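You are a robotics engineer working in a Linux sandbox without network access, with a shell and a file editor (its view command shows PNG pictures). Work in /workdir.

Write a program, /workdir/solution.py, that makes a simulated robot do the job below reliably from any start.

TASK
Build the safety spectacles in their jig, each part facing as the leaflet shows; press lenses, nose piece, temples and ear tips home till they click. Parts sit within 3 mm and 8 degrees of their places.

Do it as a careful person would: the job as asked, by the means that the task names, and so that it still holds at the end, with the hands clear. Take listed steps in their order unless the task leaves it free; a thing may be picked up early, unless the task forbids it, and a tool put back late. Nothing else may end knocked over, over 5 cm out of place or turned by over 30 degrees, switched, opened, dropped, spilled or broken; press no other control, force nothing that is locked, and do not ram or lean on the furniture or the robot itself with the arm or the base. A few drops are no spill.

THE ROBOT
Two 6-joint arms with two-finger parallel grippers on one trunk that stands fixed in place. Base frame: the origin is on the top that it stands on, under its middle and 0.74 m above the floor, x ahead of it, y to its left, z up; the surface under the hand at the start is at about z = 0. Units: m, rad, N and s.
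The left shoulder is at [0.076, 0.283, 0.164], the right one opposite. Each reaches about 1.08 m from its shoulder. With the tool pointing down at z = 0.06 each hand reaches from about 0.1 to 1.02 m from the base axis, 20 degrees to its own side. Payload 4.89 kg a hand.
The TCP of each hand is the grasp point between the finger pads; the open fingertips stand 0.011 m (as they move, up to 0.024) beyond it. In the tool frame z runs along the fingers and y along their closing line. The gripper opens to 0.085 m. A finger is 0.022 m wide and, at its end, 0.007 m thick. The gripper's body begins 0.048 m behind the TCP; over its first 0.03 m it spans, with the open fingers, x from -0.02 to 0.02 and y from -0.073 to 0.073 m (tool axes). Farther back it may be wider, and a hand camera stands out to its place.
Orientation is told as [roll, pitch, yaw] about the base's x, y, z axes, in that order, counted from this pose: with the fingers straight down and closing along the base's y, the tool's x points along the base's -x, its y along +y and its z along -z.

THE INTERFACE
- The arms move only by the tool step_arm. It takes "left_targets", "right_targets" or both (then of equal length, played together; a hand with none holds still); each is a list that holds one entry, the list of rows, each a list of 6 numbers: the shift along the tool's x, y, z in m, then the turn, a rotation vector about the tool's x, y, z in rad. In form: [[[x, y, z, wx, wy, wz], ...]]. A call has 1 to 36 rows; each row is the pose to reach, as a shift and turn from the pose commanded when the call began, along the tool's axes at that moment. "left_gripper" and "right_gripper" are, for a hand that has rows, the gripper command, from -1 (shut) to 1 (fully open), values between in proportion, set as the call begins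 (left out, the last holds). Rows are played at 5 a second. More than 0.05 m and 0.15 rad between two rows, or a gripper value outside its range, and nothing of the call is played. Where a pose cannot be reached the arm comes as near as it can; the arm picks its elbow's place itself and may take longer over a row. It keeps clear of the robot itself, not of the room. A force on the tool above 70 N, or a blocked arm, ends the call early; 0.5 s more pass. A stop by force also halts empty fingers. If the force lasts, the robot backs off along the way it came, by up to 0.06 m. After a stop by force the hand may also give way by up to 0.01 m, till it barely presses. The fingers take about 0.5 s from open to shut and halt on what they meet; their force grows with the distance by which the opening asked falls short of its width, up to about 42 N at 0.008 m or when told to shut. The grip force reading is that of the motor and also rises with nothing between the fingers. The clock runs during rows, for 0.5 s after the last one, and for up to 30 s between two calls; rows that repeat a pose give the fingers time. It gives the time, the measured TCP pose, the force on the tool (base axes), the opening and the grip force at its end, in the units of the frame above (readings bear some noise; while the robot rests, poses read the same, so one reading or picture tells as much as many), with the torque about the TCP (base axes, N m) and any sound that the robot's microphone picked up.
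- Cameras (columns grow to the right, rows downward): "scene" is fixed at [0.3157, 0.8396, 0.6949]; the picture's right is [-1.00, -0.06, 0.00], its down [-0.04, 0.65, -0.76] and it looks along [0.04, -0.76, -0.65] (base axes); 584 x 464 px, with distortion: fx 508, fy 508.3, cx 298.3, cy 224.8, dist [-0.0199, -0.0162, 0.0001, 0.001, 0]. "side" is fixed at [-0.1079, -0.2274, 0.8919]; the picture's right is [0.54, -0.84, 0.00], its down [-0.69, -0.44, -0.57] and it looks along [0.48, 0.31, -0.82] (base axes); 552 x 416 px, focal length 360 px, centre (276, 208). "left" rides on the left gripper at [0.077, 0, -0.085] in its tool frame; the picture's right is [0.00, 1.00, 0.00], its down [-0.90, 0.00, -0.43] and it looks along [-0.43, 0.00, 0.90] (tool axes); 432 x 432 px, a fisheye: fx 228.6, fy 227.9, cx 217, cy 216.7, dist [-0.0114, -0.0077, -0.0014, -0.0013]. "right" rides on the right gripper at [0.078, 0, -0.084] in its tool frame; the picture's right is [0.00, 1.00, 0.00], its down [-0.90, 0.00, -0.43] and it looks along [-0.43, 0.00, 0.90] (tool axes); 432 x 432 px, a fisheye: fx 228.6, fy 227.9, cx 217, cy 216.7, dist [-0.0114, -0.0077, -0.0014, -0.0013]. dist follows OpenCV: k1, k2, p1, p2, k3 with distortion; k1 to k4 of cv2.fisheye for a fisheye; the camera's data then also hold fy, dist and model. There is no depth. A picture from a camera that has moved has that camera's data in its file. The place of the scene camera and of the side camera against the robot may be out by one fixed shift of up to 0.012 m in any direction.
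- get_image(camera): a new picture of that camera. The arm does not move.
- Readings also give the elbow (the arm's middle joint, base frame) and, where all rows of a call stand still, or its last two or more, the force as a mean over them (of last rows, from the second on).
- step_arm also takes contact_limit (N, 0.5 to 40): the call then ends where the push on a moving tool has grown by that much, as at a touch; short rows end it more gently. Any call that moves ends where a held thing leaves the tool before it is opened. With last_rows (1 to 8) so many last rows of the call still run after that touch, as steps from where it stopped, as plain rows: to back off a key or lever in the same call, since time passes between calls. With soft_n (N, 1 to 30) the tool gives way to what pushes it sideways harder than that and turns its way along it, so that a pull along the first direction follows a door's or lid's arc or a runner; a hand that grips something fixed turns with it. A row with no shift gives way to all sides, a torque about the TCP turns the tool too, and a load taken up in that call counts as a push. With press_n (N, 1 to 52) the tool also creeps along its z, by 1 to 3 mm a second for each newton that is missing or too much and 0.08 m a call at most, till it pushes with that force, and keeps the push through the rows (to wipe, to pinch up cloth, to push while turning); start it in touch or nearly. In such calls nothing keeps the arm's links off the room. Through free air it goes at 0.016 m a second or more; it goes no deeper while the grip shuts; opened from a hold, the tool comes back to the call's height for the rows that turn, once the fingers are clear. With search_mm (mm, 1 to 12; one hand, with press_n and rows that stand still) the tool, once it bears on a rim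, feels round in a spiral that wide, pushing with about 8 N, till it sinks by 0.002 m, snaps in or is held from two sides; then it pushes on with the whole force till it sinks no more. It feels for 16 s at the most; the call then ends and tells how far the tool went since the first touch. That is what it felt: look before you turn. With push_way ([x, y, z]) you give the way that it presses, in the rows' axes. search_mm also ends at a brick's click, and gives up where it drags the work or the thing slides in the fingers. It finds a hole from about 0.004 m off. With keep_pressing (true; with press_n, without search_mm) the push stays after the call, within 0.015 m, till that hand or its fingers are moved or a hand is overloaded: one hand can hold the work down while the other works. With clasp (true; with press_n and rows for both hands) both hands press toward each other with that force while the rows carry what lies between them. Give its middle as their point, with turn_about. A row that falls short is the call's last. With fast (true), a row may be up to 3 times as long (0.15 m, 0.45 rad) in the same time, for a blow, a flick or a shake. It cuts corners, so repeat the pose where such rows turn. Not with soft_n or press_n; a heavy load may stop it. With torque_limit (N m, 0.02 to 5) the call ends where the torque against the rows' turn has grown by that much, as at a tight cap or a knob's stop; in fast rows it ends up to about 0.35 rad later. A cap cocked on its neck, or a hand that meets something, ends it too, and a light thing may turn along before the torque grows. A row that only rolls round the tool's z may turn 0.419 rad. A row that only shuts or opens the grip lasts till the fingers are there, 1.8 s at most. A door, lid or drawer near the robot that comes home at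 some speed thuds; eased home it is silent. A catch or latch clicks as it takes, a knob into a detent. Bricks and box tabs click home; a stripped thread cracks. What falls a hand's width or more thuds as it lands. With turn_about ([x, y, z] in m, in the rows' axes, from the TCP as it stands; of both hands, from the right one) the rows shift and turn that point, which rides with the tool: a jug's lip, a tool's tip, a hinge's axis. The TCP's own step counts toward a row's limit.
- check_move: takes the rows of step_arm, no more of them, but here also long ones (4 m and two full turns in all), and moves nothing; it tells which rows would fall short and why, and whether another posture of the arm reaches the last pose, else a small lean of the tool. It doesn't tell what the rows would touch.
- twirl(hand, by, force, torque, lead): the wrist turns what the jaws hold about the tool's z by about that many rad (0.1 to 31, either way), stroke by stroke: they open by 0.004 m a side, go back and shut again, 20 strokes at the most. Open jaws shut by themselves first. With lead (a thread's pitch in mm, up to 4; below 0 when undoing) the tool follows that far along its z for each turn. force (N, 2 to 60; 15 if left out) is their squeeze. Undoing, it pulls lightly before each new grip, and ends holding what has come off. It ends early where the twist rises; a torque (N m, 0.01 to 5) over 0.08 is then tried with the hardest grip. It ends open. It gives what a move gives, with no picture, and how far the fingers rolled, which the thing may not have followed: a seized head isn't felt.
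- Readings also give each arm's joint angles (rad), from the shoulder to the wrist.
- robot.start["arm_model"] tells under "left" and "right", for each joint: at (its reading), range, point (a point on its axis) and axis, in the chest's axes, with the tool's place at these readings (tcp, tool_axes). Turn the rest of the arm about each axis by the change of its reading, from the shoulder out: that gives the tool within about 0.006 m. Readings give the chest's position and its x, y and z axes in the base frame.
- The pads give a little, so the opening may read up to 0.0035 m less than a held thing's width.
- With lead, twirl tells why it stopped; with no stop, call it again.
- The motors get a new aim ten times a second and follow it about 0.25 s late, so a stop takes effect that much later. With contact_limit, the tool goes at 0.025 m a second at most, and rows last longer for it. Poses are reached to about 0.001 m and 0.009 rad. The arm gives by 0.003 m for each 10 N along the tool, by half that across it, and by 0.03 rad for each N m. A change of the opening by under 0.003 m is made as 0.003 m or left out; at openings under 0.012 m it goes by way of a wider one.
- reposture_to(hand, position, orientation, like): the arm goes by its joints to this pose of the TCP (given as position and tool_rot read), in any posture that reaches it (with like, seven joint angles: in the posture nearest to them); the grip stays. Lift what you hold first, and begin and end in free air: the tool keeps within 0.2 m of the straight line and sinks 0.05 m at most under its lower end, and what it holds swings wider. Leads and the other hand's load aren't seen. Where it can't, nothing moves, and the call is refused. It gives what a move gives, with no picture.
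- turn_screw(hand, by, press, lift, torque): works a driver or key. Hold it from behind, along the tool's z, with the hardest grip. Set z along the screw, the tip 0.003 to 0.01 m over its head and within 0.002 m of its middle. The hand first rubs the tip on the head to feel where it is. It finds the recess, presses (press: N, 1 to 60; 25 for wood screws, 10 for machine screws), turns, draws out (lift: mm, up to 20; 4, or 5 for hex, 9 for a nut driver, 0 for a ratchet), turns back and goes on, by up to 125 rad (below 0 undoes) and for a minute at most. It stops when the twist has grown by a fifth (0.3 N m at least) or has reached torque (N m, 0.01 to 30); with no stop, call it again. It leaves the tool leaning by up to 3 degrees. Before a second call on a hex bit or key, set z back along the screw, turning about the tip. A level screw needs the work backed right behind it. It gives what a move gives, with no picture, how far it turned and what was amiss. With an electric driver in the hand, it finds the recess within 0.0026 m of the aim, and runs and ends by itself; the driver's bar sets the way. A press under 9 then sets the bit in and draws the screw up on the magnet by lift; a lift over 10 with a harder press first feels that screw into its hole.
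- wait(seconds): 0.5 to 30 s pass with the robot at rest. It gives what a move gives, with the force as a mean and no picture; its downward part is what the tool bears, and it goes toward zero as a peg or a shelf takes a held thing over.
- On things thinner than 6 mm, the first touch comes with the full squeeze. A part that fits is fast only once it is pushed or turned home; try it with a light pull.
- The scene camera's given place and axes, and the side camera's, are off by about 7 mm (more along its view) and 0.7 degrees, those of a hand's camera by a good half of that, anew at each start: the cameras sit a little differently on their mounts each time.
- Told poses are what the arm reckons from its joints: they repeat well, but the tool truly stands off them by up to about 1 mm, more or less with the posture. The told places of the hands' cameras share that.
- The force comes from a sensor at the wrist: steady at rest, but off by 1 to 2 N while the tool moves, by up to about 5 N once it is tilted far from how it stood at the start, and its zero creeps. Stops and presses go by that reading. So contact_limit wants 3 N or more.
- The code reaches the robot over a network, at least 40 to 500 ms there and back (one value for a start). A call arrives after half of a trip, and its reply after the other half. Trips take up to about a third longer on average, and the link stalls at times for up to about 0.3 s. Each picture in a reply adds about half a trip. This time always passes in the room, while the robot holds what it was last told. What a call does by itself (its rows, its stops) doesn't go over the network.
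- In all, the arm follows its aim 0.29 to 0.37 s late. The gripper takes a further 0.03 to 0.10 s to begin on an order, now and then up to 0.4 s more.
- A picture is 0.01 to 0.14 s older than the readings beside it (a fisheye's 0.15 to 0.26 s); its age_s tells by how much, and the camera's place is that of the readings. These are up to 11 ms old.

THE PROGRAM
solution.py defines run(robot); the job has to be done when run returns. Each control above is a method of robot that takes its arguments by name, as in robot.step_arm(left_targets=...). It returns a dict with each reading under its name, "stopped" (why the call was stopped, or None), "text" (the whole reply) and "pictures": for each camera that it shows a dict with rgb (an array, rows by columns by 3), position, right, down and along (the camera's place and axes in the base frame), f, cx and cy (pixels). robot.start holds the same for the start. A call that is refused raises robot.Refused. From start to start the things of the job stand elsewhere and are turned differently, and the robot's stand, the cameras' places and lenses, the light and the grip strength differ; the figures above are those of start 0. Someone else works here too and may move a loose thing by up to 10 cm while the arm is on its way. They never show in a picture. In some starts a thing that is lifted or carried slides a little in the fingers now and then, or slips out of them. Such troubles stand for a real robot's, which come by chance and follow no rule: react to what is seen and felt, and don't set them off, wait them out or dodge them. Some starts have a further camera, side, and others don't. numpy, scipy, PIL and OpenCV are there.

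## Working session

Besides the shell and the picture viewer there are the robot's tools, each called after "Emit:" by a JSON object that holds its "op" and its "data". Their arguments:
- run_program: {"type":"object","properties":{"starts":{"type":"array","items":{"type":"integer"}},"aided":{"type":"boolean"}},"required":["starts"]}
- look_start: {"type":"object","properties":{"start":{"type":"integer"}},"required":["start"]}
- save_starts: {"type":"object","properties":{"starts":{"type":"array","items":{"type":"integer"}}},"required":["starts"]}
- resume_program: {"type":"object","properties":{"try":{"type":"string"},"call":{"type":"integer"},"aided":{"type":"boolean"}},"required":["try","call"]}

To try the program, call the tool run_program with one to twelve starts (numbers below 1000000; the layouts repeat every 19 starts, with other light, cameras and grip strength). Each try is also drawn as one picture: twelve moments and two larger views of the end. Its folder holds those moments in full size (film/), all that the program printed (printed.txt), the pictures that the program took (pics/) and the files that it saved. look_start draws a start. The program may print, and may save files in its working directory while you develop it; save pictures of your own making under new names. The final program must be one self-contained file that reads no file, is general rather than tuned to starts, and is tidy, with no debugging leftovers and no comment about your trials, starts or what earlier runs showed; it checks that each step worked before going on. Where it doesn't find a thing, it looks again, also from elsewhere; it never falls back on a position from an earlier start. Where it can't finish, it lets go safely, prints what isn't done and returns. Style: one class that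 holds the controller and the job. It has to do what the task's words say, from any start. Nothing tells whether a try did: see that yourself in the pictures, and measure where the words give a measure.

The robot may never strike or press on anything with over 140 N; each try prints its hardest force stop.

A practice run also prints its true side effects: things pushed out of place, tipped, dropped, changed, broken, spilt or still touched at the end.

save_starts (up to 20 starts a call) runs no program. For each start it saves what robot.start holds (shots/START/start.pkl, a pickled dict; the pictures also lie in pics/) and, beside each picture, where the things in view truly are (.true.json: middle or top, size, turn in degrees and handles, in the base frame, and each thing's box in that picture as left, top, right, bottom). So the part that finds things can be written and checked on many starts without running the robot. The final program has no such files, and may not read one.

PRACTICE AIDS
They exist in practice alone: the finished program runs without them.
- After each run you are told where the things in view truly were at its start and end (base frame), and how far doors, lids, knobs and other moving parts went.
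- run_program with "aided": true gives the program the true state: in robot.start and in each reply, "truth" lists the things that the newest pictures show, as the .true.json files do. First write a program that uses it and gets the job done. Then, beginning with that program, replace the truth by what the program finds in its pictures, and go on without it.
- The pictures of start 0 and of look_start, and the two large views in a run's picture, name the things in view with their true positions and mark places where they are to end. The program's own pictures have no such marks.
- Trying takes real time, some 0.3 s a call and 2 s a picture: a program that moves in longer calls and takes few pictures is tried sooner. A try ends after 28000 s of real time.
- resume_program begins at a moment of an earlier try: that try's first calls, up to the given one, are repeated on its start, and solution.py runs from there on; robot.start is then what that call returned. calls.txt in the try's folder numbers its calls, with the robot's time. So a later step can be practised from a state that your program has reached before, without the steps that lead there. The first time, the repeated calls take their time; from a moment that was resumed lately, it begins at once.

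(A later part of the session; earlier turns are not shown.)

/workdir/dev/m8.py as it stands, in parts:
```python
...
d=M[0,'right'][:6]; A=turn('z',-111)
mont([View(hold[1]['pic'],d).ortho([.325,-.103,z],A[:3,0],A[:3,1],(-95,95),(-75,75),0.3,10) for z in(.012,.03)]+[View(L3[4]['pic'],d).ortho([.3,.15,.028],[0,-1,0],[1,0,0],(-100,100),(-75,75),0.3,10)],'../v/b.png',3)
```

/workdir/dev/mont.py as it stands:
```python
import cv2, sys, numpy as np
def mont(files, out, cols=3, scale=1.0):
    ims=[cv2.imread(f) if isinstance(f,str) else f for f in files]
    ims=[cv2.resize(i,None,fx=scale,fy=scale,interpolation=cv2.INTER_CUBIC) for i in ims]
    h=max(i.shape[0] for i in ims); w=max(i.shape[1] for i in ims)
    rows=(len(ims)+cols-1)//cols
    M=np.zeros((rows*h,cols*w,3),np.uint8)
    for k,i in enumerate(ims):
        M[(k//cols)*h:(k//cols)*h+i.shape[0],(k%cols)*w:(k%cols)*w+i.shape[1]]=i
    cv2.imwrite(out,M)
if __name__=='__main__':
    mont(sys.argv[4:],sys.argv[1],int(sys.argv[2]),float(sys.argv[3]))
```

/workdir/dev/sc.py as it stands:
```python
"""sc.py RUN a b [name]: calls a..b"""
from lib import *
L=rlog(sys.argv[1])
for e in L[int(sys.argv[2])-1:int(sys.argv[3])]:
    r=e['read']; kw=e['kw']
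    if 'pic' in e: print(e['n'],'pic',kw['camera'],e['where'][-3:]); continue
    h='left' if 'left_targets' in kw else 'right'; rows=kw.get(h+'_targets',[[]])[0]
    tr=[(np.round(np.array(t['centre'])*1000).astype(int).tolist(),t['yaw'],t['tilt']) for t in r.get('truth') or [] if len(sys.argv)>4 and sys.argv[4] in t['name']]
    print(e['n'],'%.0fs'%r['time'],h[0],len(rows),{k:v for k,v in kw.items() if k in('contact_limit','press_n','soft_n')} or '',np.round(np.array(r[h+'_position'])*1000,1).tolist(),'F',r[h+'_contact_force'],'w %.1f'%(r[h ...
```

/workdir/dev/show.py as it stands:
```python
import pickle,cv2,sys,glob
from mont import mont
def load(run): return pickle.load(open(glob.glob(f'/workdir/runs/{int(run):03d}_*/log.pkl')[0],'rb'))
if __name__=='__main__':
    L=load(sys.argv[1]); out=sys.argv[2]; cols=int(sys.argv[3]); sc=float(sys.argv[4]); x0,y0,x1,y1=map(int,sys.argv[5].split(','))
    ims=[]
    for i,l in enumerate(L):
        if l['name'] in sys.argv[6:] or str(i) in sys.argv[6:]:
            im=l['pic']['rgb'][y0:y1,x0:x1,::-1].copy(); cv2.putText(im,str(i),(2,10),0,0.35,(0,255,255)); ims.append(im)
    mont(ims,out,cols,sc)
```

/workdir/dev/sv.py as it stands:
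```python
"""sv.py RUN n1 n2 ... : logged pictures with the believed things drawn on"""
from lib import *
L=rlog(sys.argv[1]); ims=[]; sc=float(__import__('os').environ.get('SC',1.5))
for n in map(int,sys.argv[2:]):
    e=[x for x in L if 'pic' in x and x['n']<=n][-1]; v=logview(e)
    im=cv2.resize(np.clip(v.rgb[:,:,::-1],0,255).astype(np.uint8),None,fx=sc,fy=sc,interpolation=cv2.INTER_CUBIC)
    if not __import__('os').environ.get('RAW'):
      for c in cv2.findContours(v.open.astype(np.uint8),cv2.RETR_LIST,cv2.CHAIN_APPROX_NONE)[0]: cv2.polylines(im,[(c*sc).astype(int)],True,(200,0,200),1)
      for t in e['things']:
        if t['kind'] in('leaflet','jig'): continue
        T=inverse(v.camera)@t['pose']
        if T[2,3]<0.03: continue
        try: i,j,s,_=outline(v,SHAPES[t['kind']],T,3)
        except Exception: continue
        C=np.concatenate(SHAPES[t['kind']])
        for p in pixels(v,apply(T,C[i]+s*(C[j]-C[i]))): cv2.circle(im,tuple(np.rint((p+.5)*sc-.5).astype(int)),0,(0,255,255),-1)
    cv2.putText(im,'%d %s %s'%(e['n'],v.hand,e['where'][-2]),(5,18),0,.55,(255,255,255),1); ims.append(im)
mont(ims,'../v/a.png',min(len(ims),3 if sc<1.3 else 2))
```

```bash
cd /workdir/runs; for s in 1 2 3; do echo "=== $s"; grep -v -E '^ +[0-9]+ (frame|there|calib) ' 020_start$s/notes.txt | grep -v ' stock ' | cut -c1-200 | head -75; done
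```

```text
=== 1
 79 plan lens left lean 0/0 w 33.7 open 48 cost -0.9 score 0.97  err [-1.1, 1.3, -0.3] y0 t1 
  87 grip width 33.9 height -0.2 
  91 held sup 0.60 n 126 moved [-0.1, -0.4, -0.4, 0.9, -0.1, -0.1] err [-0.8, 0.0, -0.7] y0 t-1 
  94 touch height 1.2 
  101 press push 20.5 sunk -1.5 snap
 117 plan lens left lean 0/0 w 33.7 open 48 cost -0.9 score 0.94  err [-0.3, 1.1, -0.4] y-179 t1 
  124 grip width 33.9 height 0.9 
  128 held sup 0.31 n 126 moved [-0.1, 1.6, 0.2, -1.3, -0.1, -0.3] err [-0.8, 2.5, -0.0] y180 t-1 
  138 watched sup 0.62 n 191 moved [-0.0, 4.7, -3.2, 1.8, -0.1, 0.0] err [0.2, 5.6, -3.4] y180 t0 
  141 touch height 1.9 
   ! 151 ['stops so far: 1, the hardest at 70 N', 'stopped in row 3 (left hand): the force on the tool passed its limit at 70 N (the readings are from after the stop); the commanded pose is n']
  151 press push 1.2 sunk -0.6 
   ! 152 ['stops so far: 1, the hardest at 70 N']
   ! 153 ['stops so far: 1, the hardest at 70 N']
  153 trouble #### the lens did not click 
   ! 155 ['stops so far: 1, the hardest at 70 N']
   ! 156 ['stops so far: 1, the hardest at 70 N']
   ! 158 ['stops so far: 1, the hardest at 70 N']
   ! 159 ['stops so far: 1, the hardest at 70 N']
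   ! 162 ['stops so far: 1, the hardest at 70 N']
   ! 165 ['stops so far: 1, the hardest at 70 N']
   ! 166 ['stops so far: 1, the hardest at 70 N']
   ! 169 ['stops so far: 1, the hardest at 70 N']
   ! 172 ['stops so far: 1, the hardest at 70 N']
   ! 173 ['stops so far: 1, the hardest at 70 N']
   ! 175 ['stops so far: 1, the hardest at 70 N']
   ! 178 ['stops so far: 1, the hardest at 70 N']
   ! 181 ['stops so far: 1, the hardest at 70 N']
   ! 182 ['stops so far: 1, the hardest at 70 N']
   ! 185 ['stops so far: 1, the hardest at 70 N']
   ! 188 ['stops so far: 1, the hardest at 70 N']
   ! 191 ['stops so far: 1, the hardest at 70 N']
   ! 192 ['stops so far: 1, the hardest at 70 N']
   ! 195 ['stops so far: 1, the hardest at 70 N']
   ! 197 ['stops so far: 1, the hardest at 70 N']
 199 plan lens right lean 7/0 w 33.7 open 48 cost -0.7 score 0.93  err [-0.6, -0.3, -0.3] y-1 t1 
   ! 201 ['stops so far: 1, the hardest at 70 N']
   ! 203 ['stops so far: 1, the hardest at 70 N']
   ! 204 ['stops so far: 1, the hardest at 70 N']
   ! 205 ['stops so far: 1, the hardest at 70 N']
   ! 206 ['stops so far: 1, the hardest at 70 N']
  206 grip width 33.9 height 0.5 
   ! 207 ['stops so far: 1, the hardest at 70 N']
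   ! 209 ['stops so far: 1, the hardest at 70 N']
  210 held sup 0.63 n 106 moved [-1.2, -0.4, -0.2, 2.6, -0.1, 0.4] err [-1.8, -0.9, -0.1] y0 t-3 
   ! 211 ['stops so far: 1, the hardest at 70 N']
   ! 212 ['stops so far: 1, the hardest at 70 N']
   ! 213 ['stops so far: 1, the hardest at 70 N']
  213 touch height 2.1 
   ! 214 ['stops so far: 1, the hardest at 70 N']
   ! 215 ['stops so far: 1, the hardest at 70 N']
   ! 216 ['stops so far: 1, the hardest at 70 N']
   ! 217 ['stops so far: 1, the hardest at 70 N']
   ! 218 ['stops so far: 1, the hardest at 70 N']
   ! 219 ['stops so far: 1, the hardest at 70 N']
   ! 220 ['stops so far: 1, the hardest at 70 N']
  220 press push 22.3 sunk -1.3 snap
   ! 221 ['stops so far: 1, the hardest at 70 N']
   ! 222 ['stops so far: 1, the hardest at 70 N']
   ! 224 ['stops so far: 1, the hardest at 70 N']
   ! 225 ['stops so far: 1, the hardest at 70 N']
   ! 227 ['stops so far: 1, the hardest at 70 N']
   ! 230 ['stops so far: 1, the hardest at 70 N']
   ! 231 ['stops so far: 1, the hardest at 70 N']
   ! 234 ['stops so far: 1, the hardest at 70 N']
   ! 235 ['stops so far: 1, the hardest at 70 N']
   ! 237 ['stops so far: 1, the hardest at 70 N']
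 239 plan nose piece left lean 14/29 w 11.8 open 26 cost 0.8 score 0.96  err [-0.4, 0.7, 0.7] y0 t0 
   ! 241 ['stops so far: 1, the hardest at 70 N']
   ! 242 ['stops so far: 1, the hardest at 70 N']
   ! 244 ['stops so far: 1, the hardest at 70 N']
   ! 245 ['stops so far: 1, the hardest at 70 N']
   ! 246 ['stops so far: 1, the hardest at 70 N']
   ! 247 ['stops so far: 1, the hardest at 70 N']
  247 grip width 12.3 height 0.4 
=== 2
 80 plan lens left lean 0/0 w 33.7 open 48 cost -0.9 score 0.93  err [-0.6, -0.2, -0.1] y-180 t1 
  87 grip width 33.9 height 0.6 
  91 held sup 0.77 n 118 moved [-0.4, 1.1, -0.2, -2.6, -0.0, -0.4] err [-1.0, 0.0, -0.3] y180 t-1 
  94 touch height 0.5 
  100 press push 15.1 sunk -1.2 snap
 116 plan lens left lean 0/0 w 33.7 open 48 cost -0.9 score 0.88  err [-0.4, -1.0, -0.3] y-180 t0 
  124 grip width 33.9 height 0.1 
  128 held sup 0.51 n 118 moved [-0.5, 0.7, -0.2, -1.0, 0.1, -0.2] err [-0.4, 0.3, -0.3] y180 t0 
  131 touch height 4.6 
  135 held sup 0.48 n 101 moved [-0.5, 0.6, 0.1, -1.2, -0.0, 0.2] err [-1.1, 0.4, 0.1] y-180 t0 
  142 trouble #### no clear way for the right hand 
  147 trouble #### no clear way for the left hand 
  199 trouble #### no grip takes the lens to its seat 
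 248 plan lens left lean 0/0 w 33.7 open 48 cost -0.9 score 0.94  err [-1.1, -0.7, -0.9] y0 t0 
  255 grip width 33.9 height -0.1 
  262 press push 21.9 sunk -1.5 snap
 277 plan nose piece left lean 14/0 w 12.4 open 26 cost -1.2 score 0.95  err [-0.1, -1.3, 0.4] y0 t0 
  284 grip width 14.5 height 0.2 
  288 held sup 0.79 n 98 moved [-0.0, -0.6, -0.1, -0.2, -0.6, 0.7] err [-0.0, -1.1, -0.0] y0 t0 
  291 touch height 3.1 
   SLID 294 nose piece [1.7, -0.4, -2.4] y0 t-3 w 13.6
  295 press push 29.9 sunk -4.1 snap
 314 plan temple right lean 0/0 w 3.9 open 18 cost -1.4 score 0.85  err [-0.5, -1.5, -0.3] y-3 t0 
  321 grip width 4.1 height 0.3 
  325 held sup 0.85 n 95 moved [0.1, -1.9, 0.0, -3.0, -0.5, -0.3] err [-0.9, -1.6, -0.9] y0 t0 
  336 watched sup 0.80 n 228 moved [1.3, -1.6, -2.3, -3.8, -9.9, -0.0] err [-0.2, -1.3, -3.2] y0 t0 
  339 touch height -1.4 
  340 press push 11.6 sunk -1.1 snap
  351 temple sup 0.71 n 288 moved [-0.0, 0.0, -0.1, 0.5, 0.2, -1.9] err [0.2, -1.8, 0.1] y0 t0 
 365 plan temple right lean 0/0 w 3.9 open 18 cost -1.4 score 0.80  err [-0.7, -1.8, -0.5] y-2 t1 
  372 grip width 4.1 height -0.1 
  376 held sup 0.86 n 94 moved [0.1, -2.1, 0.0, -3.8, -0.6, -0.2] err [0.1, -2.0, -1.0] y-1 t0 
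  386 watched sup 0.87 n 189 moved [-0.3, -2.2, 0.6, -4.7, -15.7, -0.6] err [-1.1, -1.1, -0.4] y0 t1 
  389 touch height 1.2 
  390 press push 13.0 sunk -1.2 snap
  400 temple sup 0.80 n 285 moved [-0.1, 0.0, -0.1, 0.4, 0.6, -0.0] err [0.0, -1.0, 0.2] y0 t0 
  509 trouble #### no grip takes the side shield to its seat 
  652 trouble #### no grip takes the side shield to its seat 
  795 trouble #### no grip takes the side shield to its seat 
  938 trouble #### no grip takes the side shield to its seat 
  1081 trouble #### no grip takes the side shield to its seat 
  1224 trouble #### no grip takes the side shield to its seat 
  1367 trouble #### no grip takes the side shield to its seat 
  1510 trouble #### no grip takes the side shield to its seat 
  1653 trouble #### no grip takes the side shield to its seat 
  1796 trouble #### no grip takes the side shield to its seat 
  1939 trouble #### no grip takes the side shield to its seat 
=== 3
 80 plan lens left lean 1/0 w 33.7 open 48 cost -0.9 score 0.98  err [0.1, -0.8, -0.9] y0 t1 
  88 grip width 33.9 height -0.1 
  92 held sup 0.74 n 119 moved [0.6, -1.1, -0.3, 3.8, -0.4, 0.2] err [0.0, -2.0, -0.5] y0 t-1 
  95 touch height 0.5 
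  103 press push 30.0 sunk -1.5 snap
 119 plan lens left lean 1/0 w 33.7 open 48 cost -0.9 score 0.99  err [-0.7, -1.4, -1.0] y180 t1 
  126 grip width 33.9 height -0.1 
  130 held sup 0.61 n 109 moved [0.7, 1.1, 0.2, -2.9, -0.1, -0.1] err [-0.3, 1.4, -0.7] y180 t-1 
  133 touch height 5.0 
  137 held sup 0.56 n 106 moved [0.3, 1.1, 0.2, -2.9, -0.1, -0.1] err [0.1, 1.5, -0.3] y180 t-1 
  147 watched sup 0.64 n 122 moved [0.1, 0.7, -0.3, -77.8, 0.1, 0.4] err [-0.0, 1.4, -0.9] y-180 t4 
  150 touch height 6.4 
  154 held sup 0.65 n 121 moved [-0.4, 0.0, -0.2, -1.9, 0.2, 0.1] err [-0.5, 1.6, -0.8] y-180 t-3 
  157 touch height 5.3 
  161 held sup 0.65 n 121 moved [0.0, -0.2, -0.3, -1.3, 0.1, -0.3] err [-0.7, 1.7, -1.0] y-180 t-3 
  164 touch height 4.9 
  168 held sup 0.63 n 109 moved [0.2, 0.3, 0.2, -1.5, 0.1, 0.3] err [0.1, 2.4, -1.5] y-180 t-3 
  178 watched sup 0.64 n 123 moved [0.2, -2.5, 3.1, -92.3, 0.1, -0.2] err [0.1, -0.1, 1.4] y-180 t2 
  181 touch height 7.8 
  185 held sup 0.67 n 104 moved [0.2, -0.3, -0.5, 0.3, 0.2, -0.4] err [0.4, -0.1, 1.6] y-180 t-8 
  188 touch height 6.0 
  189 trouble #### the lens does not go in 
 244 plan lens left lean 1/0 w 33.7 open 48 cost -0.9 score 1.01  err [-0.7, -0.6, -0.7] y0 t2 
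  251 grip width 33.9 height 0.1 
  255 held sup 0.65 n 125 moved [0.0, -1.7, 0.4, -0.6, -0.2, 0.3] err [-0.9, -1.6, 0.4] y0 t-2 
  264 watched sup 0.72 n 174 moved [0.1, -2.7, 0.2, 44.1, -0.4, -0.3] err [-0.8, -2.8, 0.2] y0 t0 
  267 touch height 6.1 
  271 held sup 0.85 n 122 moved [0.2, -0.1, -0.3, 2.5, -0.3, -0.0] err [-0.1, -2.8, -0.7] y0 t-4 
  280 watched sup 0.73 n 171 moved [0.3, -0.1, -0.4, 3.2, -0.4, -0.0] err [-0.1, -2.8, -0.7] y0 t-4 
  283 touch height 4.7 
  287 held sup 0.86 n 122 moved [-0.2, -0.4, -0.1, 2.8, -0.2, 0.0] err [-0.9, -3.4, -0.6] y0 t-4 
  290 touch height 5.9 
  294 held sup 0.86 n 122 moved [-0.3, -0.3, -0.1, 1.9, -0.2, -0.0] err [-1.3, -3.0, -0.9] y0 t-4 
  297 touch height 5.5 
  301 held sup 0.86 n 122 moved [0.2, -0.1, -0.1, 0.6, -0.3, 0.1] err [-1.0, -4.2, -1.0] y0 t-4 
  310 watched sup 0.73 n 171 moved [0.2, 0.3, 0.4, 8.0, -0.4, 0.0] err [-1.0, -3.8, -0.5] y0 t-3 
  313 touch height 4.3 
  317 held sup 0.86 n 122 moved [-0.0, -0.0, -0.3, 2.3, -0.3, 0.0] err [-1.1, -3.7, -1.0] y0 t-3 
  320 touch height 5.6 
  321 trouble #### the lens does not go in 
 376 plan lens left lean 1/0 w 33.7 open 48 cost -0.9 score 1.00  err [-0.7, -1.2, -0.7] y0 t2 
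  383 grip width 33.9 height -0.1 
  387 held sup 0.71 n 126 moved [0.4, -1.0, -0.3, 3.0, -0.6, 0.8] err [-1.1, -2.4, -1.0] y0 t-2 
  390 touch height 1.0 
  397 press push 19.8 sunk -1.2 snap
 413 plan nose piece left lean 15/0 w 12.4 open 26 cost -1.1 score 0.94  err [-0.7, -1.1, 0.3] y0 t0 
  421 grip width 14.0 height 0.0 
  426 held sup 0.80 n 107 moved [0.2, -0.6, -0.0, 0.0, -0.5, 0.5] err [-0.8, -1.0, -0.1] y0 t-1 
   SLID 428 nose piece [-1.9, 0.7, 0.4] y0 t0 w 14.0
  429 touch height 2.9 
  432 press push 23.1 sunk -2.7 snap
   SLID 433 nose piece [1.3, 0.8, -1.4] y0 t0 w 13.7
  452 trouble #### the right hand was held up on its way 
 497 plan temple right lean 0/0 w 3.9 open 18 cost -1.4 score 0.81  err [1.9, -0.2, -0.7] y1 t0 
  504 grip width 3.9 height -0.3 
  508 held sup 0.71 n 107 moved [0.0, -0.4, -0.0, -0.7, -0.1, 0.1] err [1.2, -0.2, 0.3] y0 t0 
  511 touch height 1.7 
  512 press push 11.9 sunk -1.2 snap
  522 temple sup 0.80 n 273 moved [-0.1, 0.0, -0.1, 0.0, 0.5, 0.0] err [1.8, -0.3, 0.2] y0 t0 
 535 plan temple right lean 0/0 w 3.9 open 18 cost -1.4 score 0.84  err [0.8, -1.0, 0.2] y0 t0 
  543 grip width 3.9 height 0.7 
  547 held sup 0.77 n 85 moved [-0.0, -0.8, -0.1, 0.5, -0.6, 0.1] err [1.3, -0.5, -0.6] y0 t0 
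  550 touch height 5.5 
  554 held sup 0.76 n 85 moved [-0.0, 0.4, -0.1, 1.2, -0.7, -0.1] err [1.1, -0.1, -0.5] y0 t0 
  566 watched sup 0.74 n 215 moved [0.4, 0.2, 0.1, 0.0, -12.7, -0.4] err [0.8, -0.2, -0.3] y0 t1 
  569 touch height 5.3 
   ! 570 ['the right tool went since the first touch: [-0.0007, 0.0001, -0.0005]']
  570 search height 0.6 
  571 press push 13.3 sunk -1.4 snap
  581 temple sup 0.75 n 275 moved [-0.0, -0.0, -0.1, 5.2, -0.4, -0.3] err [1.8, -0.3, 0.3] y0 t0 
 614 plan side shield left lean 15/15 w 9.1 open 23 cost -0.9 score 0.86 VIA TABLE err [-0.3, -0.7, 0.5] y-1 t0 
  621 grip width 9.4 height -0.2 
   ? 658 left hand would fall short: row 13, 14, 15, 16, 17, 18 (row 13: the arm would meet the other arm; short by 0.002 m and 0.087 rad; another posture of the arm reaches the l
  662 trouble #### no clear way for the left hand 
  664 trouble #### no clear way for the left hand 
```

```bash
cd /workdir/runs; grep -v 'stops so far' 020_start1/notes.txt | grep -v -E '^ +[0-9]+ (frame|there|calib) ' | cut -c1-330 | sed -n 20,70p; echo; grep -A12 '614 plan' 020_start3/notes.txt | cut -c1-420; grep -B3 -A1 '452 trouble' 020_start3/notes.txt | cut -c1-300
```

```text
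  220 press push 22.3 sunk -1.3 snap
 239 plan nose piece left lean 14/29 w 11.8 open 26 cost 0.8 score 0.96  err [-0.4, 0.7, 0.7] y0 t0 
  247 grip width 12.3 height 0.4 
  251 held sup 0.71 n 79 moved [0.3, 0.7, 0.2, 0.3, 0.5, -0.0] err [-0.3, 0.8, 0.7] y0 t-1 
  254 touch height 3.6 
  258 held sup 0.76 n 79 moved [0.2, 0.1, 0.2, -0.5, 0.6, 0.7] err [-0.6, 1.3, 0.4] y0 t-1 
  265 trouble #### no clear way for the right hand 
308 stock ear  0.83 [-1.9, -0.6, -0.2] y-7 t3 | ear  0.78 [-1.9, -0.5, -0.1] y-4 t3 | nose 0.80 [-0.8, 0.1, 1.7] y2 t2 | temp 0.59 [-1.8, -0.9, 0.4] y0 t0 | temp 0.58 [-1.2, 0.7, 0.5] y0 t0 | side 0.81 [-1.7, -0.6, -0.6] y2 t1 | side 0.81 [-1.7, -0.7, 1.3] y0 t1 clutter 34
 325 plan nose piece left lean 14/30 w 11.8 open 26 cost 0.8 score 0.97  err [-0.9, 0.6, 0.4] y0 t1 
  333 grip width 12.3 height 0.3 
  337 held sup 0.76 n 77 moved [0.4, 0.8, 0.2, 0.3, -0.0, -0.3] err [0.1, 1.0, 0.9] y0 t-2 
  340 touch height 3.2 
  344 press push 37.9 sunk -1.9 snap
 363 plan temple right lean 0/0 w 3.9 open 18 cost -1.4 score 0.89  err [-1.9, -0.3, 0.7] y0 t0 
  371 grip width 3.8 height 0.4 
  375 held sup 0.57 n 133 moved [0.1, 0.2, -0.0, 0.7, -0.6, -0.1] err [-2.2, 0.1, -0.9] y0 t0 
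  378 touch height 1.4 
  379 press push 12.0 sunk -1.0 snap
  389 temple sup 0.79 n 295 moved [-0.0, -0.0, 0.0, 0.0, 0.0, 0.2] err [-1.7, -0.6, 0.2] y-1 t0 
 402 plan temple right lean 0/0 w 3.9 open 18 cost -1.4 score 0.88  err [-1.9, -0.1, 0.9] y-1 t0 
  410 grip width 3.8 height 0.7 
  414 held sup 0.54 n 134 moved [0.1, -0.0, -0.0, 0.6, -0.3, -0.1] err [-1.5, 0.0, 0.8] y1 t0 
  417 touch height 1.5 
  418 press push 13.2 sunk -0.8 snap
  429 temple sup 0.76 n 297 moved [-0.1, -0.0, -0.0, -0.0, 0.9, 0.1] err [-1.4, -0.6, 0.5] y0 t0 
   ? 441 right hand would fall short: row 17, 18 (row 17: the arm would meet the robot's body; short by 0.004 m and 0.07 rad; another posture of the arm reaches the last pose)
  459 trouble #### no clear way for the left hand 
495 stock ear  0.85 [-2.4, -0.3, 0.8] y-3 t1 | ear  0.84 [-2.3, -0.6, -0.3] y-5 t2 | side 0.83 [-1.7, -0.9, 0.2] y0 t1 | side 0.81 [-2.0, -0.6, -1.6] y0 t2 clutter 33
   ? 527 right hand would fall short: row 17, 18 (row 17: the arm would meet the robot's body; short by 0.004 m and 0.07 rad; another posture of the arm reaches the last pose)
  546 trouble #### no clear way for the left hand 
582 stock ear  0.87 [-2.2, -0.6, 0.9] y9 t4 | ear  0.86 [-2.3, -0.6, 0.2] y-1 t1 | side 0.84 [-2.4, -0.8, -1.0] y2 t3 | side 0.79 [-2.0, -0.4, 2.1] y0 t2 clutter 32
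   ? 595 right hand would fall short: row 17, 18 (row 17: the arm would meet the robot's body; short by 0.004 m and 0.07 rad; another posture of the arm reaches the last pose)
  612 trouble #### no clear way for the left hand 
648 stock ear  0.83 [-2.3, -0.2, -0.1] y-5 t2 | ear  0.80 [-2.1, -0.3, -0.5] y-1 t2 | side 0.84 [-1.7, -1.2, 0.9] y0 t1 | side 0.81 [-1.9, -0.6, -0.7] y1 t2 clutter 34
   ? 661 right hand would fall short: row 17 (row 17: the arm would meet the robot's body; short by 0.004 m and 0.07 rad; another posture of the arm reaches the last pose)
  678 trouble #### no clear way for the left hand 
714 stock ear  0.84 [-2.3, -0.4, 0.6] y-4 t2 | ear  0.83 [-2.4, -0.7, -0.2] y-5 t2 | side 0.84 [-1.7, -1.0, 0.4] y0 t0 | side 0.82 [-1.6, -0.5, -1.3] y2 t2 clutter 33
   ? 727 right hand would fall short: row 17 (row 17: the arm would meet the robot's body; short by 0.004 m and 0.07 rad; another posture of the arm reaches the last pose)
  744 trouble #### no clear way for the left hand 
780 stock ear  0.87 [-2.2, -0.4, 0.5] y4 t3 | ear  0.86 [-2.3, -0.5, 0.2] y-3 t1 | side 0.83 [-2.0, -0.8, -0.8] y2 t2 | side 0.77 [-1.8, -0.4, 2.2] y-1 t1 clutter 32
   ? 793 right hand would fall short: row 17 (row 17: the arm would meet the robot's body; short by 0.003 m and 0.07 rad; another posture of the arm reaches the last pose)
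  810 trouble #### no clear way for the left hand 
846 stock ear  0.84 [-2.4, -0.3, 0.0] y-2 t1 | ear  0.82 [-2.2, -0.0, -0.0] y-11 t5 | side 0.83 [-1.8, -1.2, 0.9] y0 t1 | side 0.82 [-1.9, -0.8, -0.7] y2 t1 clutter 33
   ? 859 right hand would fall short: row 17, 18 (row 17: the arm would meet the robot's body; short by 0.004 m and 0.07 rad; another posture of the arm reaches the last pose)
  876 trouble #### no clear way for the left hand 
912 stock ear  0.85 [-2.6, -0.4, 0.2] y-7 t3 | ear  0.84 [-2.5, -0.3, 0.7] y-3 t2 | side 0.83 [-1.8, -1.0, 0.5] y0 t1 | side 0.80 [-1.9, -0.8, -2.0] y0 t3 clutter 31
  933 trouble #### no clear way for the left hand 
  934 trouble #### the left hand cannot get there 
  935 trouble #### the left hand cannot get there 
  936 trouble #### the left hand cannot get there 
  937 trouble #### the left hand cannot get there 

 614 plan side shield left lean 15/15 w 9.1 open 23 cost -0.9 score 0.86 VIA TABLE err [-0.3, -0.7, 0.5] y-1 t0 
  617 there sup 0.76 n 70 moved [-0.0, -0.1, 0.1, -13.6, 3.4, 14.2] err [-0.3, -0.7, 0.6] y0 t0 
  621 grip width 9.4 height -0.2 
   ? 658 left hand would fall short: row 13, 14, 15, 16, 17, 18 (row 13: the arm would meet the other arm; short by 0.002 m and 0.087 rad; another posture of the arm reaches the l
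  662 trouble #### no clear way for the left hand 
  664 trouble #### no clear way for the left hand 
   ! 665 ['left hand out of reach, approached as far as the arm can: row 20 (row 20: the arm would meet the other arm; short by 0.006 m and 0.0 rad)']
  665 trouble #### the left hand cannot get there 
   ! 666 ['left hand out of reach, approached as far as the arm can: row 1 (row 1: the arm would meet the other arm; short by 0.005 m and 0.0 rad)']
  666 trouble #### the left hand cannot get there 
   ! 667 ['left hand out of reach, approached as far as the arm can: row 1 (row 1: the arm would meet the other arm; short by 0.005 m and 0.0 rad)']
  667 trouble #### the left hand cannot get there 
   ! 668 ['left hand out of reach, approached as far as the arm can: row 1 (row 1: the arm would meet the other arm; short by 0.005 m and 0.0 rad)']
  429 touch height 2.9 
  432 press push 23.1 sunk -2.7 snap
   SLID 433 nose piece [1.3, 0.8, -1.4] y0 t0 w 13.7
  452 trouble #### the right hand was held up on its way 
485 stock ear  0.79 [-0.2, -0.2, -0.2] y-6 t3 | ear  0.78 [1.2, -0.4, 0.0] y-9 t4 | temp 0.51 [1.1, -0.4, 0.5] y0 t0 | temp 0.34 [3.1, -0.1, 41.3] y-101 t2 | side 0.80 [1.0, -1.1, -0.7] y3 t1 | side 0.51 [-244.1, 132.5, 52.3] y-51 t4 clutter 15
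```

```bash
cd /workdir/dev; python sc.py 020_start3 440 453 2>&1 | cut -c1-200; python sc.py 020_start3 622 666 2>&1 | cut -c1-200
```

```text
440 821s r 20  [675.4, -162.5, 380.0] F [-1.1, -0.3, -1.1] w 85.0   
441 823s r 6  [676.1, -161.9, 219.6] F [-0.3, -0.9, -1.0] w 85.0   
442 pic right ['examine', 'look_round', 'look']
443 823s r 36  [676.1, -161.9, 219.6] F [-0.3, -0.9, -1.0] w 85.0   
444 829s r 20  [678.0, -185.9, 309.6] F [-0.6, 0.5, -1.2] w 85.0   
445 834s r 18  [679.1, -202.9, 212.8] F [-0.3, -0.2, -0.8] w 85.0   
446 pic right ['examine', 'look_round', 'look']
447 834s r 25  [679.1, -202.9, 212.8] F [-0.3, -0.2, -0.8] w 85.0   
448 839s r 20  [655.4, -215.1, 289.6] F [0.1, -0.1, -1.2] w 85.0   
449 842s r 7  [650.5, -217.7, 250.0] F [0.3, 0.1, -0.6] w 85.0   
450 pic right ['examine', 'look_round', 'look']
451 842s r 13  [650.5, -217.7, 250.0] F [0.3, 0.1, -0.6] w 85.0   
452 847s r 15  [698.9, -179.3, 230.7] F [-5.3, -5.0, 27.2] w 85.0   
453 847s r 28  [698.9, -179.3, 230.7] F [-5.3, -5.0, 27.2] w 85.0   
622 1204s l 8  [240.6, -359.2, 67.5] F [0.9, 0.8, 0.8] w 9.4   
623 1204s l 6  [240.6, -359.2, 67.5] F [0.9, 0.8, 0.8] w 9.4   
624 1207s l 8  [236.1, -139.8, 62.0] F [0.5, 0.8, 0.8] w 9.4   
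625 1209s l 6 {'contact_limit': 4} [235.7, -139.8, 37.2] F [0.3, 0.8, 0.9] w 9.4   
626 1212s l 10 {'contact_limit': 4} [235.8, -140.0, 32.5] F [0.8, 1.0, 1.5] w 9.4 stopped in row 8 (left hand): the force   
627 1214s l 3  [234.8, -140.1, 32.5] F [1.1, 1.1, 1.0] w 16.4   
628 1216s l 7  [235.5, -140.1, 77.5] F [1.1, 1.0, -0.1] w 16.4   
629 1216s l 34  [235.5, -140.1, 77.5] F [1.1, 1.0, -0.1] w 16.4   
630 1224s l 20  [356.1, 117.9, 420.2] F [0.2, -0.5, 0.7] w 16.4   
631 1228s l 16  [497.2, 420.4, 420.9] F [-0.2, -0.1, 0.6] w 16.4   
632 1230s r 3  [497.9, -422.7, 413.8] F [0.2, -0.7, -1.7] w 85.0   
633 1230s r 27  [497.9, -422.7, 413.8] F [0.2, -0.7, -1.7] w 85.0   
634 1236s r 20  [214.0, -129.8, 375.1] F [0.1, -0.4, -0.8] w 85.0   
635 1238s r 9  [210.8, -127.7, 70.6] F [-0.1, -0.7, -1.0] w 85.0   
636 pic right ['examine', 'look_round', 'look']
637 1238s r 29  [210.8, -127.7, 70.6] F [-0.1, -0.7, -1.0] w 85.0   
638 1244s r 20  [218.7, -141.8, 70.3] F [0.0, -0.2, -0.8] w 85.0   
639 1247s r 11  [222.6, -147.8, 70.3] F [-1.1, -1.1, -0.8] w 85.0   
640 pic right ['examine', 'look_round', 'look']
641 1247s r 8  [222.6, -147.8, 70.3] F [-1.1, -1.1, -0.8] w 85.0   
642 1251s r 10  [211.0, -147.5, 70.6] F [-0.1, -0.6, -0.6] w 85.0   
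643 pic right ['examine', 'look_round', 'look']
644 1257s r 3  [211.0, -147.5, 70.5] F [-0.2, -0.4, -0.5] w 16.8   
645 1257s r 17  [211.0, -147.5, 70.5] F [-0.2, -0.4, -0.5] w 16.8   
646 1257s r 30  [211.0, -147.5, 70.5] F [-0.2, -0.4, -0.5] w 16.8   
647 1266s r 20  [368.8, -298.6, 416.1] F [-1.0, -0.4, -1.7] w 16.8   
648 1270s r 12  [497.6, -423.1, 414.1] F [-1.0, 0.1, -2.0] w 16.8   
649 1272s l 3  [497.1, 420.3, 420.9] F [-0.2, -0.4, 0.5] w 85.0   
650 1272s l 23  [497.1, 420.3, 420.9] F [-0.2, -0.4, 0.5] w 85.0   
651 1278s l 20  [220.2, -151.5, 202.1] F [-1.2, -0.9, 0.3] w 85.0   
652 1280s l 5  [220.2, -150.8, 72.0] F [-1.3, -1.4, 0.1] w 85.0   
653 pic left ['examine', 'look_round', 'look']
654 1280s l 31  [220.2, -150.8, 72.0] F [-1.3, -1.4, 0.1] w 85.0   
655 1286s l 20  [220.1, -124.5, 162.0] F [-0.1, -0.6, 0.5] w 85.0   
656 1289s l 13  [220.2, -111.9, 65.4] F [0.5, 0.1, 0.3] w 85.0   
657 pic left ['examine', 'look_round', 'look']
658 1289s l 22  [220.2, -111.9, 65.4] F [0.5, 0.1, 0.3] w 85.0   
659 1289s l 25  [220.2, -111.9, 65.4] F [0.5, 0.1, 0.3] w 85.0   
660 1298s l 20  [303.3, -79.7, 216.1] F [-0.9, -1.5, 0.8] w 85.0   
661 1300s l 7  [231.6, -139.3, 72.3] F [-0.5, -2.9, 0.8] w 85.0   
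662 pic left ['examine', 'look_round', 'look']
663 1319s l 20 {'contact_limit': 10} [231.4, -139.6, 172.3] F [-1.2, -3.0, 0.7] w 85.0   
664 1320s l 1 {'contact_limit': 10} [231.4, -139.5, 172.2] F [-1.2, -2.8, 0.8] w 85.0   
665 1333s l 20 {'contact_limit': 10} [231.7, -139.5, 266.2] F [-1.0, -3.2, 0.0] w 85.0   
666 1339s l 20 {'contact_limit': 10} [231.8, -139.6, 266.1] F [-0.7, -3.3, -0.3] w 85.0   
```

```bash
cd /workdir/dev; python - <<'E'
from lib import *
ims=[]
for s in (1,3,5,9):
    for c in ('scene','side'):
        f=_g.glob('/workdir/shots/%d/pics/*%s.png'%(s,c)) if 0 else __import__('glob').glob('/workdir/shots/%d/pics/*%s.png'%(s,c))
        if f: im=cv2.imread(f[0]); im=cv2.resize(im,(520,400)); cv2.putText(im,'%d %s'%(s,c),(5,20),0,.6,(255,255,255),2); ims.append(im)
mont(ims[:6],'../v/b.png',3)
E
SC=1.1 python sv.py 020_start3 442 446 450
```

```text
(no output)
```

View /workdir/v/b.png

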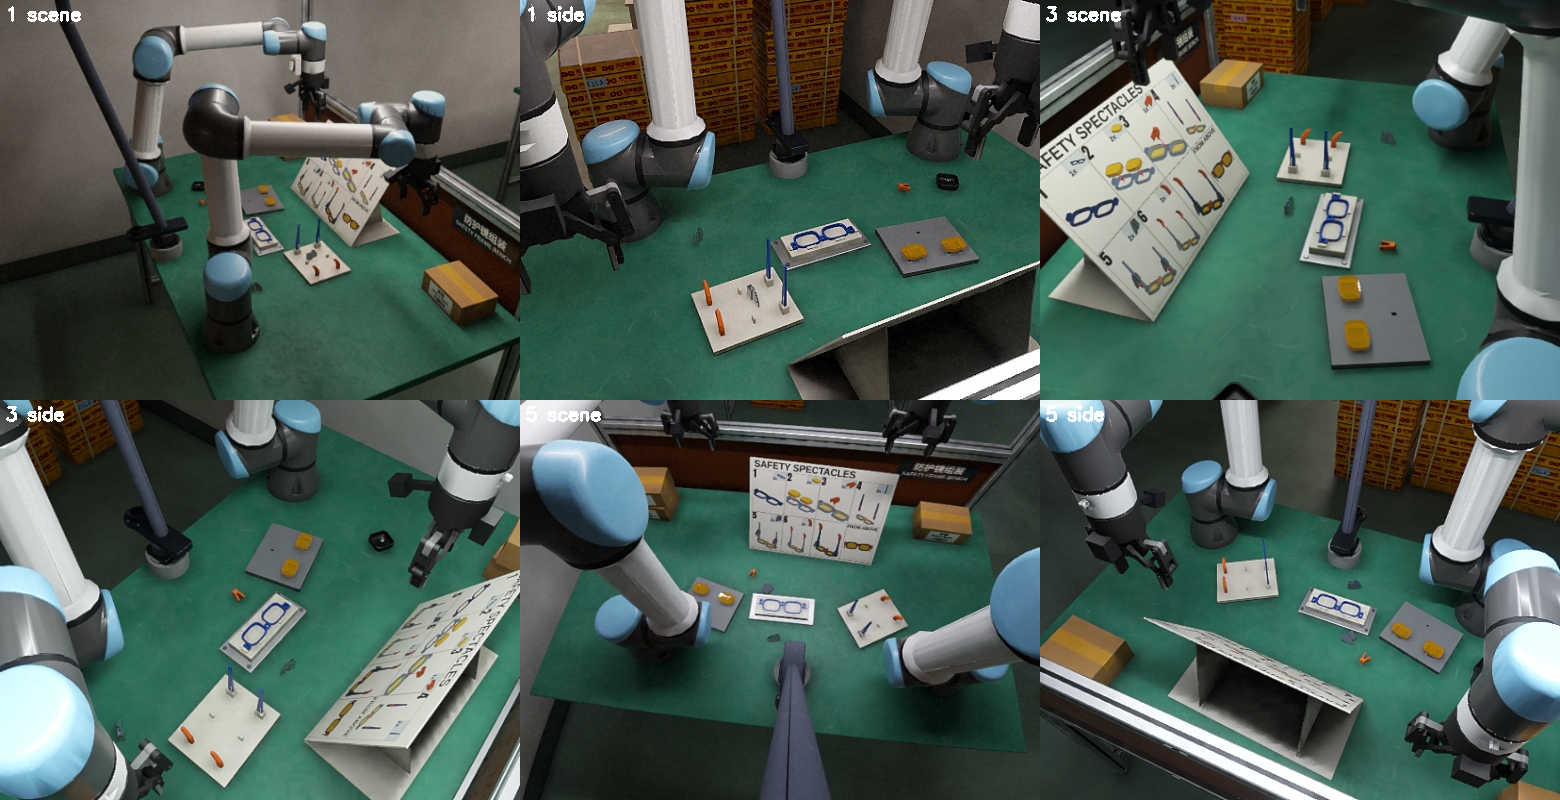

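View /workdir/v/a.png

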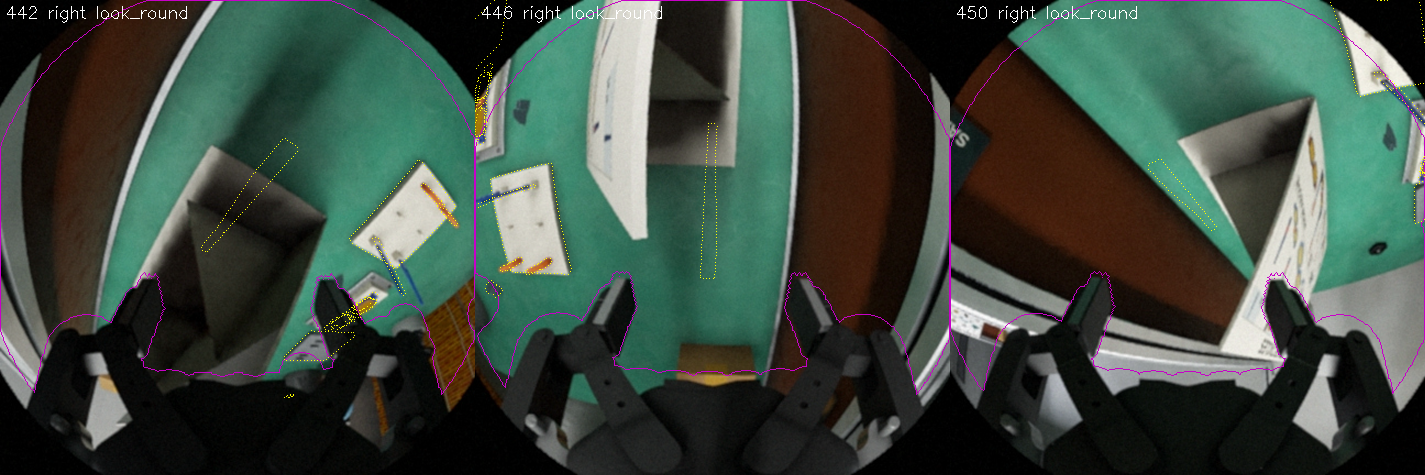

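```bash
cd /workdir/dev; python sc.py 020_start0 736 776 2>&1 | cut -c1-120;  python sc.py 020_start0 806 842 2>&1 | cut -c1-120 | tail -22; echo; python sc.py 020_start1 440 461 2>&1 | cut -c1-120; python sc.py 020_start2 135 150 | cut -c1-120
```

```text
736 1673s l 8  [192.3, 206.3, 67.1] F [1.2, 0.7, 0.9] w 9.1   
737 1673s l 7  [192.3, 206.3, 67.1] F [1.2, 0.7, 0.9] w 9.1   
738 1676s l 9  [180.6, 202.5, 63.3] F [0.6, 0.3, 1.3] w 9.1   
739 1678s l 6 {'contact_limit': 4} [180.6, 202.7, 37.8] F [0.3, 0.1, 0.7] w 9.1   
740 1680s l 10 {'contact_limit': 4} [180.8, 202.5, 32.5] F [2.0, 0.4, 1.1] w 9.1 stopped in row 8 (left hand): the force
741 1682s l 3  [180.7, 202.5, 32.4] F [1.7, 0.5, 0.8] w 16.3   
742 1684s l 7  [180.6, 202.6, 77.6] F [0.6, 1.1, 0.5] w 16.3   
743 1688s l 3  [180.6, 202.6, 77.5] F [0.6, 1.2, 0.6] w 85.1   
744 1688s l 14  [180.6, 202.6, 77.5] F [0.6, 1.2, 0.6] w 85.1   
745 1693s l 16  [170.7, 213.7, 72.0] F [0.0, -0.5, 0.3] w 85.1   
746 pic left ['examine', 'look_round', 'look']
747 1693s l 30  [170.7, 213.7, 72.0] F [0.0, -0.5, 0.3] w 85.1   
748 1703s l 20  [290.3, 212.3, 213.1] F [0.8, 0.4, 0.6] w 85.1   
749 1706s l 12  [190.4, 225.6, 71.9] F [1.3, 0.6, 1.0] w 85.1   
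750 pic left ['examine', 'look_round', 'look']
751 1706s l 12  [190.4, 225.6, 71.9] F [1.3, 0.6, 1.0] w 85.1   
752 1711s l 14  [175.0, 229.4, 71.5] F [1.1, 0.0, 1.7] w 85.1   
753 pic left ['examine', 'look_round', 'look']
754 1716s l 3  [175.0, 229.4, 71.5] F [1.1, 0.1, 2.0] w 23.2   
755 1716s l 27  [175.0, 229.4, 71.5] F [1.1, 0.1, 2.0] w 23.2   
756 1716s l 30  [175.0, 229.4, 71.5] F [1.1, 0.1, 2.0] w 23.2   
757 1726s l 20  [352.2, 333.8, 419.9] F [0.4, 0.5, 0.4] w 23.2   
758 1729s l 12  [499.7, 420.3, 419.3] F [0.2, 0.9, 0.4] w 23.2   
759 1731s r 3  [499.3, -419.5, 420.5] F [-0.5, 0.9, 0.0] w 85.1   
760 1731s r 30  [499.3, -419.5, 420.5] F [-0.5, 0.9, 0.0] w 85.1   
761 1737s r 20  [231.1, 150.6, 416.6] F [1.4, 0.2, -0.8] w 85.1   
762 1740s r 12  [203.8, 204.9, 100.3] F [0.7, 1.0, -0.6] w 85.1   
763 pic right ['examine', 'look_round', 'look']
764 1740s r 9  [203.8, 204.9, 100.3] F [0.7, 1.0, -0.6] w 85.1   
765 1744s r 11  [243.4, 254.4, 138.4] F [0.8, 0.2, -1.0] w 85.1   
766 pic right ['examine', 'look_round', 'look']
767 1744s r 15  [243.4, 254.4, 138.4] F [0.8, 0.2, -1.0] w 85.1   
768 1749s r 17  [193.9, 195.2, 100.6] F [1.2, 0.9, 0.1] w 85.1   
769 pic right ['examine', 'look_round', 'look']
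770 1754s r 3  [193.8, 195.2, 100.5] F [1.1, 0.9, -0.3] w 23.2   
771 1788s r 20 {'contact_limit': 10} [193.8, 196.1, 200.4] F [1.0, 0.5, -1.2] w 23.2   
772 1790s r 1 {'contact_limit': 10} [193.8, 196.1, 200.4] F [0.9, 0.6, -0.8] w 23.2   
773 1790s r 24  [193.8, 196.1, 200.4] F [0.9, 0.6, -0.8] w 23.2   
774 1795s r 20  [434.7, -289.5, 420.0] F [-0.3, 0.7, -0.9] w 23.2   
775 1797s r 6  [499.1, -419.5, 420.0] F [-0.7, 1.6, -0.9] w 23.2   
776 1797s l 7  [499.8, 420.3, 419.3] F [0.5, 1.2, -0.2] w 23.2   
821 1889s l 1  [173.6, 229.6, 71.2] F [1.4, 0.2, 1.4] w 84.8   
822 pic left ['examine', 'look_round', 'look']
823 1894s l 3  [173.6, 229.6, 71.2] F [1.4, 0.3, 1.5] w 23.2   
824 1894s l 29  [173.6, 229.6, 71.2] F [1.4, 0.3, 1.5] w 23.2   
825 1894s l 5  [173.6, 229.6, 71.2] F [1.4, 0.3, 1.5] w 23.2   
826 1894s l 30  [173.6, 229.6, 71.2] F [1.4, 0.3, 1.5] w 23.2   
827 1906s l 20  [352.0, 333.6, 419.5] F [0.4, 1.1, 0.0] w 23.2   
828 1909s l 12  [500.1, 420.5, 419.2] F [1.2, 1.8, 0.1] w 23.2   
829 1909s r 30  [499.5, -419.4, 420.4] F [-0.5, 1.7, -0.9] w 85.1   
830 1915s r 20  [230.7, 150.9, 416.3] F [1.8, 1.1, -0.9] w 85.1   
831 1918s r 12  [203.9, 205.1, 99.9] F [1.4, 0.4, 0.3] w 85.1   
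832 pic right ['examine', 'look_round', 'look']
833 1918s r 9  [203.9, 205.1, 99.9] F [1.4, 0.4, 0.3] w 85.1   
834 1922s r 11  [243.7, 255.0, 138.0] F [0.8, 0.7, 0.0] w 85.1   
835 pic right ['examine', 'look_round', 'look']
836 1922s r 15  [243.7, 255.0, 138.0] F [0.8, 0.7, 0.0] w 85.1   
837 1926s r 17  [193.6, 195.1, 100.2] F [0.9, 0.8, 0.3] w 85.1   
838 pic right ['examine', 'look_round', 'look']
839 1931s r 3  [193.6, 195.2, 100.3] F [1.1, 0.8, 0.5] w 23.7   
840 1952s r 20 {'contact_limit': 10} [193.7, 195.6, 199.7] F [0.8, 0.8, -1.9] w 23.7   
841 1954s r 1 {'contact_limit': 10} [193.7, 195.6, 199.6] F [0.8, 0.4, -1.7] w 23.7   
842 1954s r 24  [193.7, 195.6, 199.6] F [0.8, 0.4, -1.7] w 23.7   

440 843s r 3  [206.2, -255.7, 52.9] F [0.1, 0.1, 0.6] w 16.4   
441 843s r 18  [206.2, -255.7, 52.9] F [0.1, 0.1, 0.6] w 16.4   
442 843s r 21  [206.2, -255.7, 52.9] F [0.1, 0.1, 0.6] w 16.4   
443 851s r 20  [474.3, -405.1, 421.5] F [0.1, 0.0, 0.0] w 16.4   
444 853s r 3  [498.8, -418.9, 421.2] F [-0.2, 0.1, -0.2] w 16.4   
445 855s l 3  [500.2, 420.0, 420.6] F [-0.8, 0.0, 0.6] w 85.1   
446 855s l 21  [500.2, 420.0, 420.6] F [-0.8, 0.0, 0.6] w 85.1   
447 862s l 20  [301.5, -30.1, 320.7] F [-0.4, 0.6, -0.3] w 85.1   
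448 867s l 20  [212.2, -291.6, 141.5] F [-0.5, 0.2, -0.4] w 85.1   
449 868s l 3  [212.3, -291.4, 102.8] F [-0.9, 0.6, -0.5] w 85.1   
450 pic left ['examine', 'look_round', 'look']
451 868s l 5  [212.3, -291.4, 102.8] F [-0.9, 0.6, -0.5] w 85.1   
452 872s l 7  [248.5, -255.9, 141.4] F [-1.0, 1.5, -1.6] w 85.1   
453 pic left ['examine', 'look_round', 'look']
454 872s l 6  [248.5, -255.9, 141.4] F [-1.0, 1.5, -1.6] w 85.1   
455 876s l 8  [216.0, -292.0, 157.5] F [-0.3, 0.6, -0.2] w 85.1   
456 pic left ['examine', 'look_round', 'look']
457 880s l 3  [216.1, -292.0, 157.5] F [-0.2, 0.7, -0.5] w 16.4   
458 885s l 3  [216.1, -292.0, 157.5] F [-0.2, 0.8, -0.3] w 23.4   
459 890s l 3  [216.1, -292.0, 157.5] F [-0.5, 0.4, -0.1] w 16.4   
460 916s l 20 {'contact_limit': 10} [215.1, -292.7, 257.8] F [-0.8, 0.8, -0.6] w 16.4   
461 917s l 1 {'contact_limit': 10} [215.3, -292.7, 257.6] F [-0.9, 0.8, -0.5] w 16.4   
135 pic left ['enter', 'line_up', 'look']
136 239s r 27  [499.9, -419.7, 419.8] F [-0.2, 0.3, -0.1] w 85.3   
137 244s r 20  [325.6, -115.6, 419.5] F [0.4, -2.9, -0.3] w 85.3   
138 247s r 9  [325.4, -115.8, 145.7] F [0.0, -2.3, 0.3] w 85.3   
139 pic right ['watch', 'look_round', 'look']
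140 247s r 15  [325.4, -115.8, 145.7] F [0.0, -2.3, 0.3] w 85.3   
141 251s r 17  [356.7, 77.7, 184.1] F [-1.1, -3.1, -0.4] w 85.3   
142 pic right ['watch', 'look_round', 'look']
143 257s l 20 {'contact_limit': 4} [249.9, 15.0, 56.2] F [0.3, 0.2, 2.2] w 33.9 stopped in row 10 (left hand): the force
144 259s l 3  [250.1, 14.1, 56.1] F [0.1, 0.5, 1.0] w 40.3   
145 261s l 7  [250.1, 14.4, 105.7] F [0.4, 0.1, -0.5] w 40.3   
146 268s l 20 {'contact_limit': 10} [249.6, 14.4, 206.1] F [0.2, 0.9, -1.0] w 40.3   
147 269s l 1 {'contact_limit': 10} [249.6, 14.5, 206.2] F [0.1, 0.7, -1.1] w 40.3   
148 269s r 20  [356.8, 77.7, 184.2] F [-0.9, -3.1, -0.4] w 85.3   
149 278s r 20  [369.8, -79.9, 321.1] F [-0.1, -1.3, -0.1] w 85.3   
150 283s r 20  [500.7, -420.6, 417.1] F [-0.2, -0.4, -0.7] w 85.3   
```

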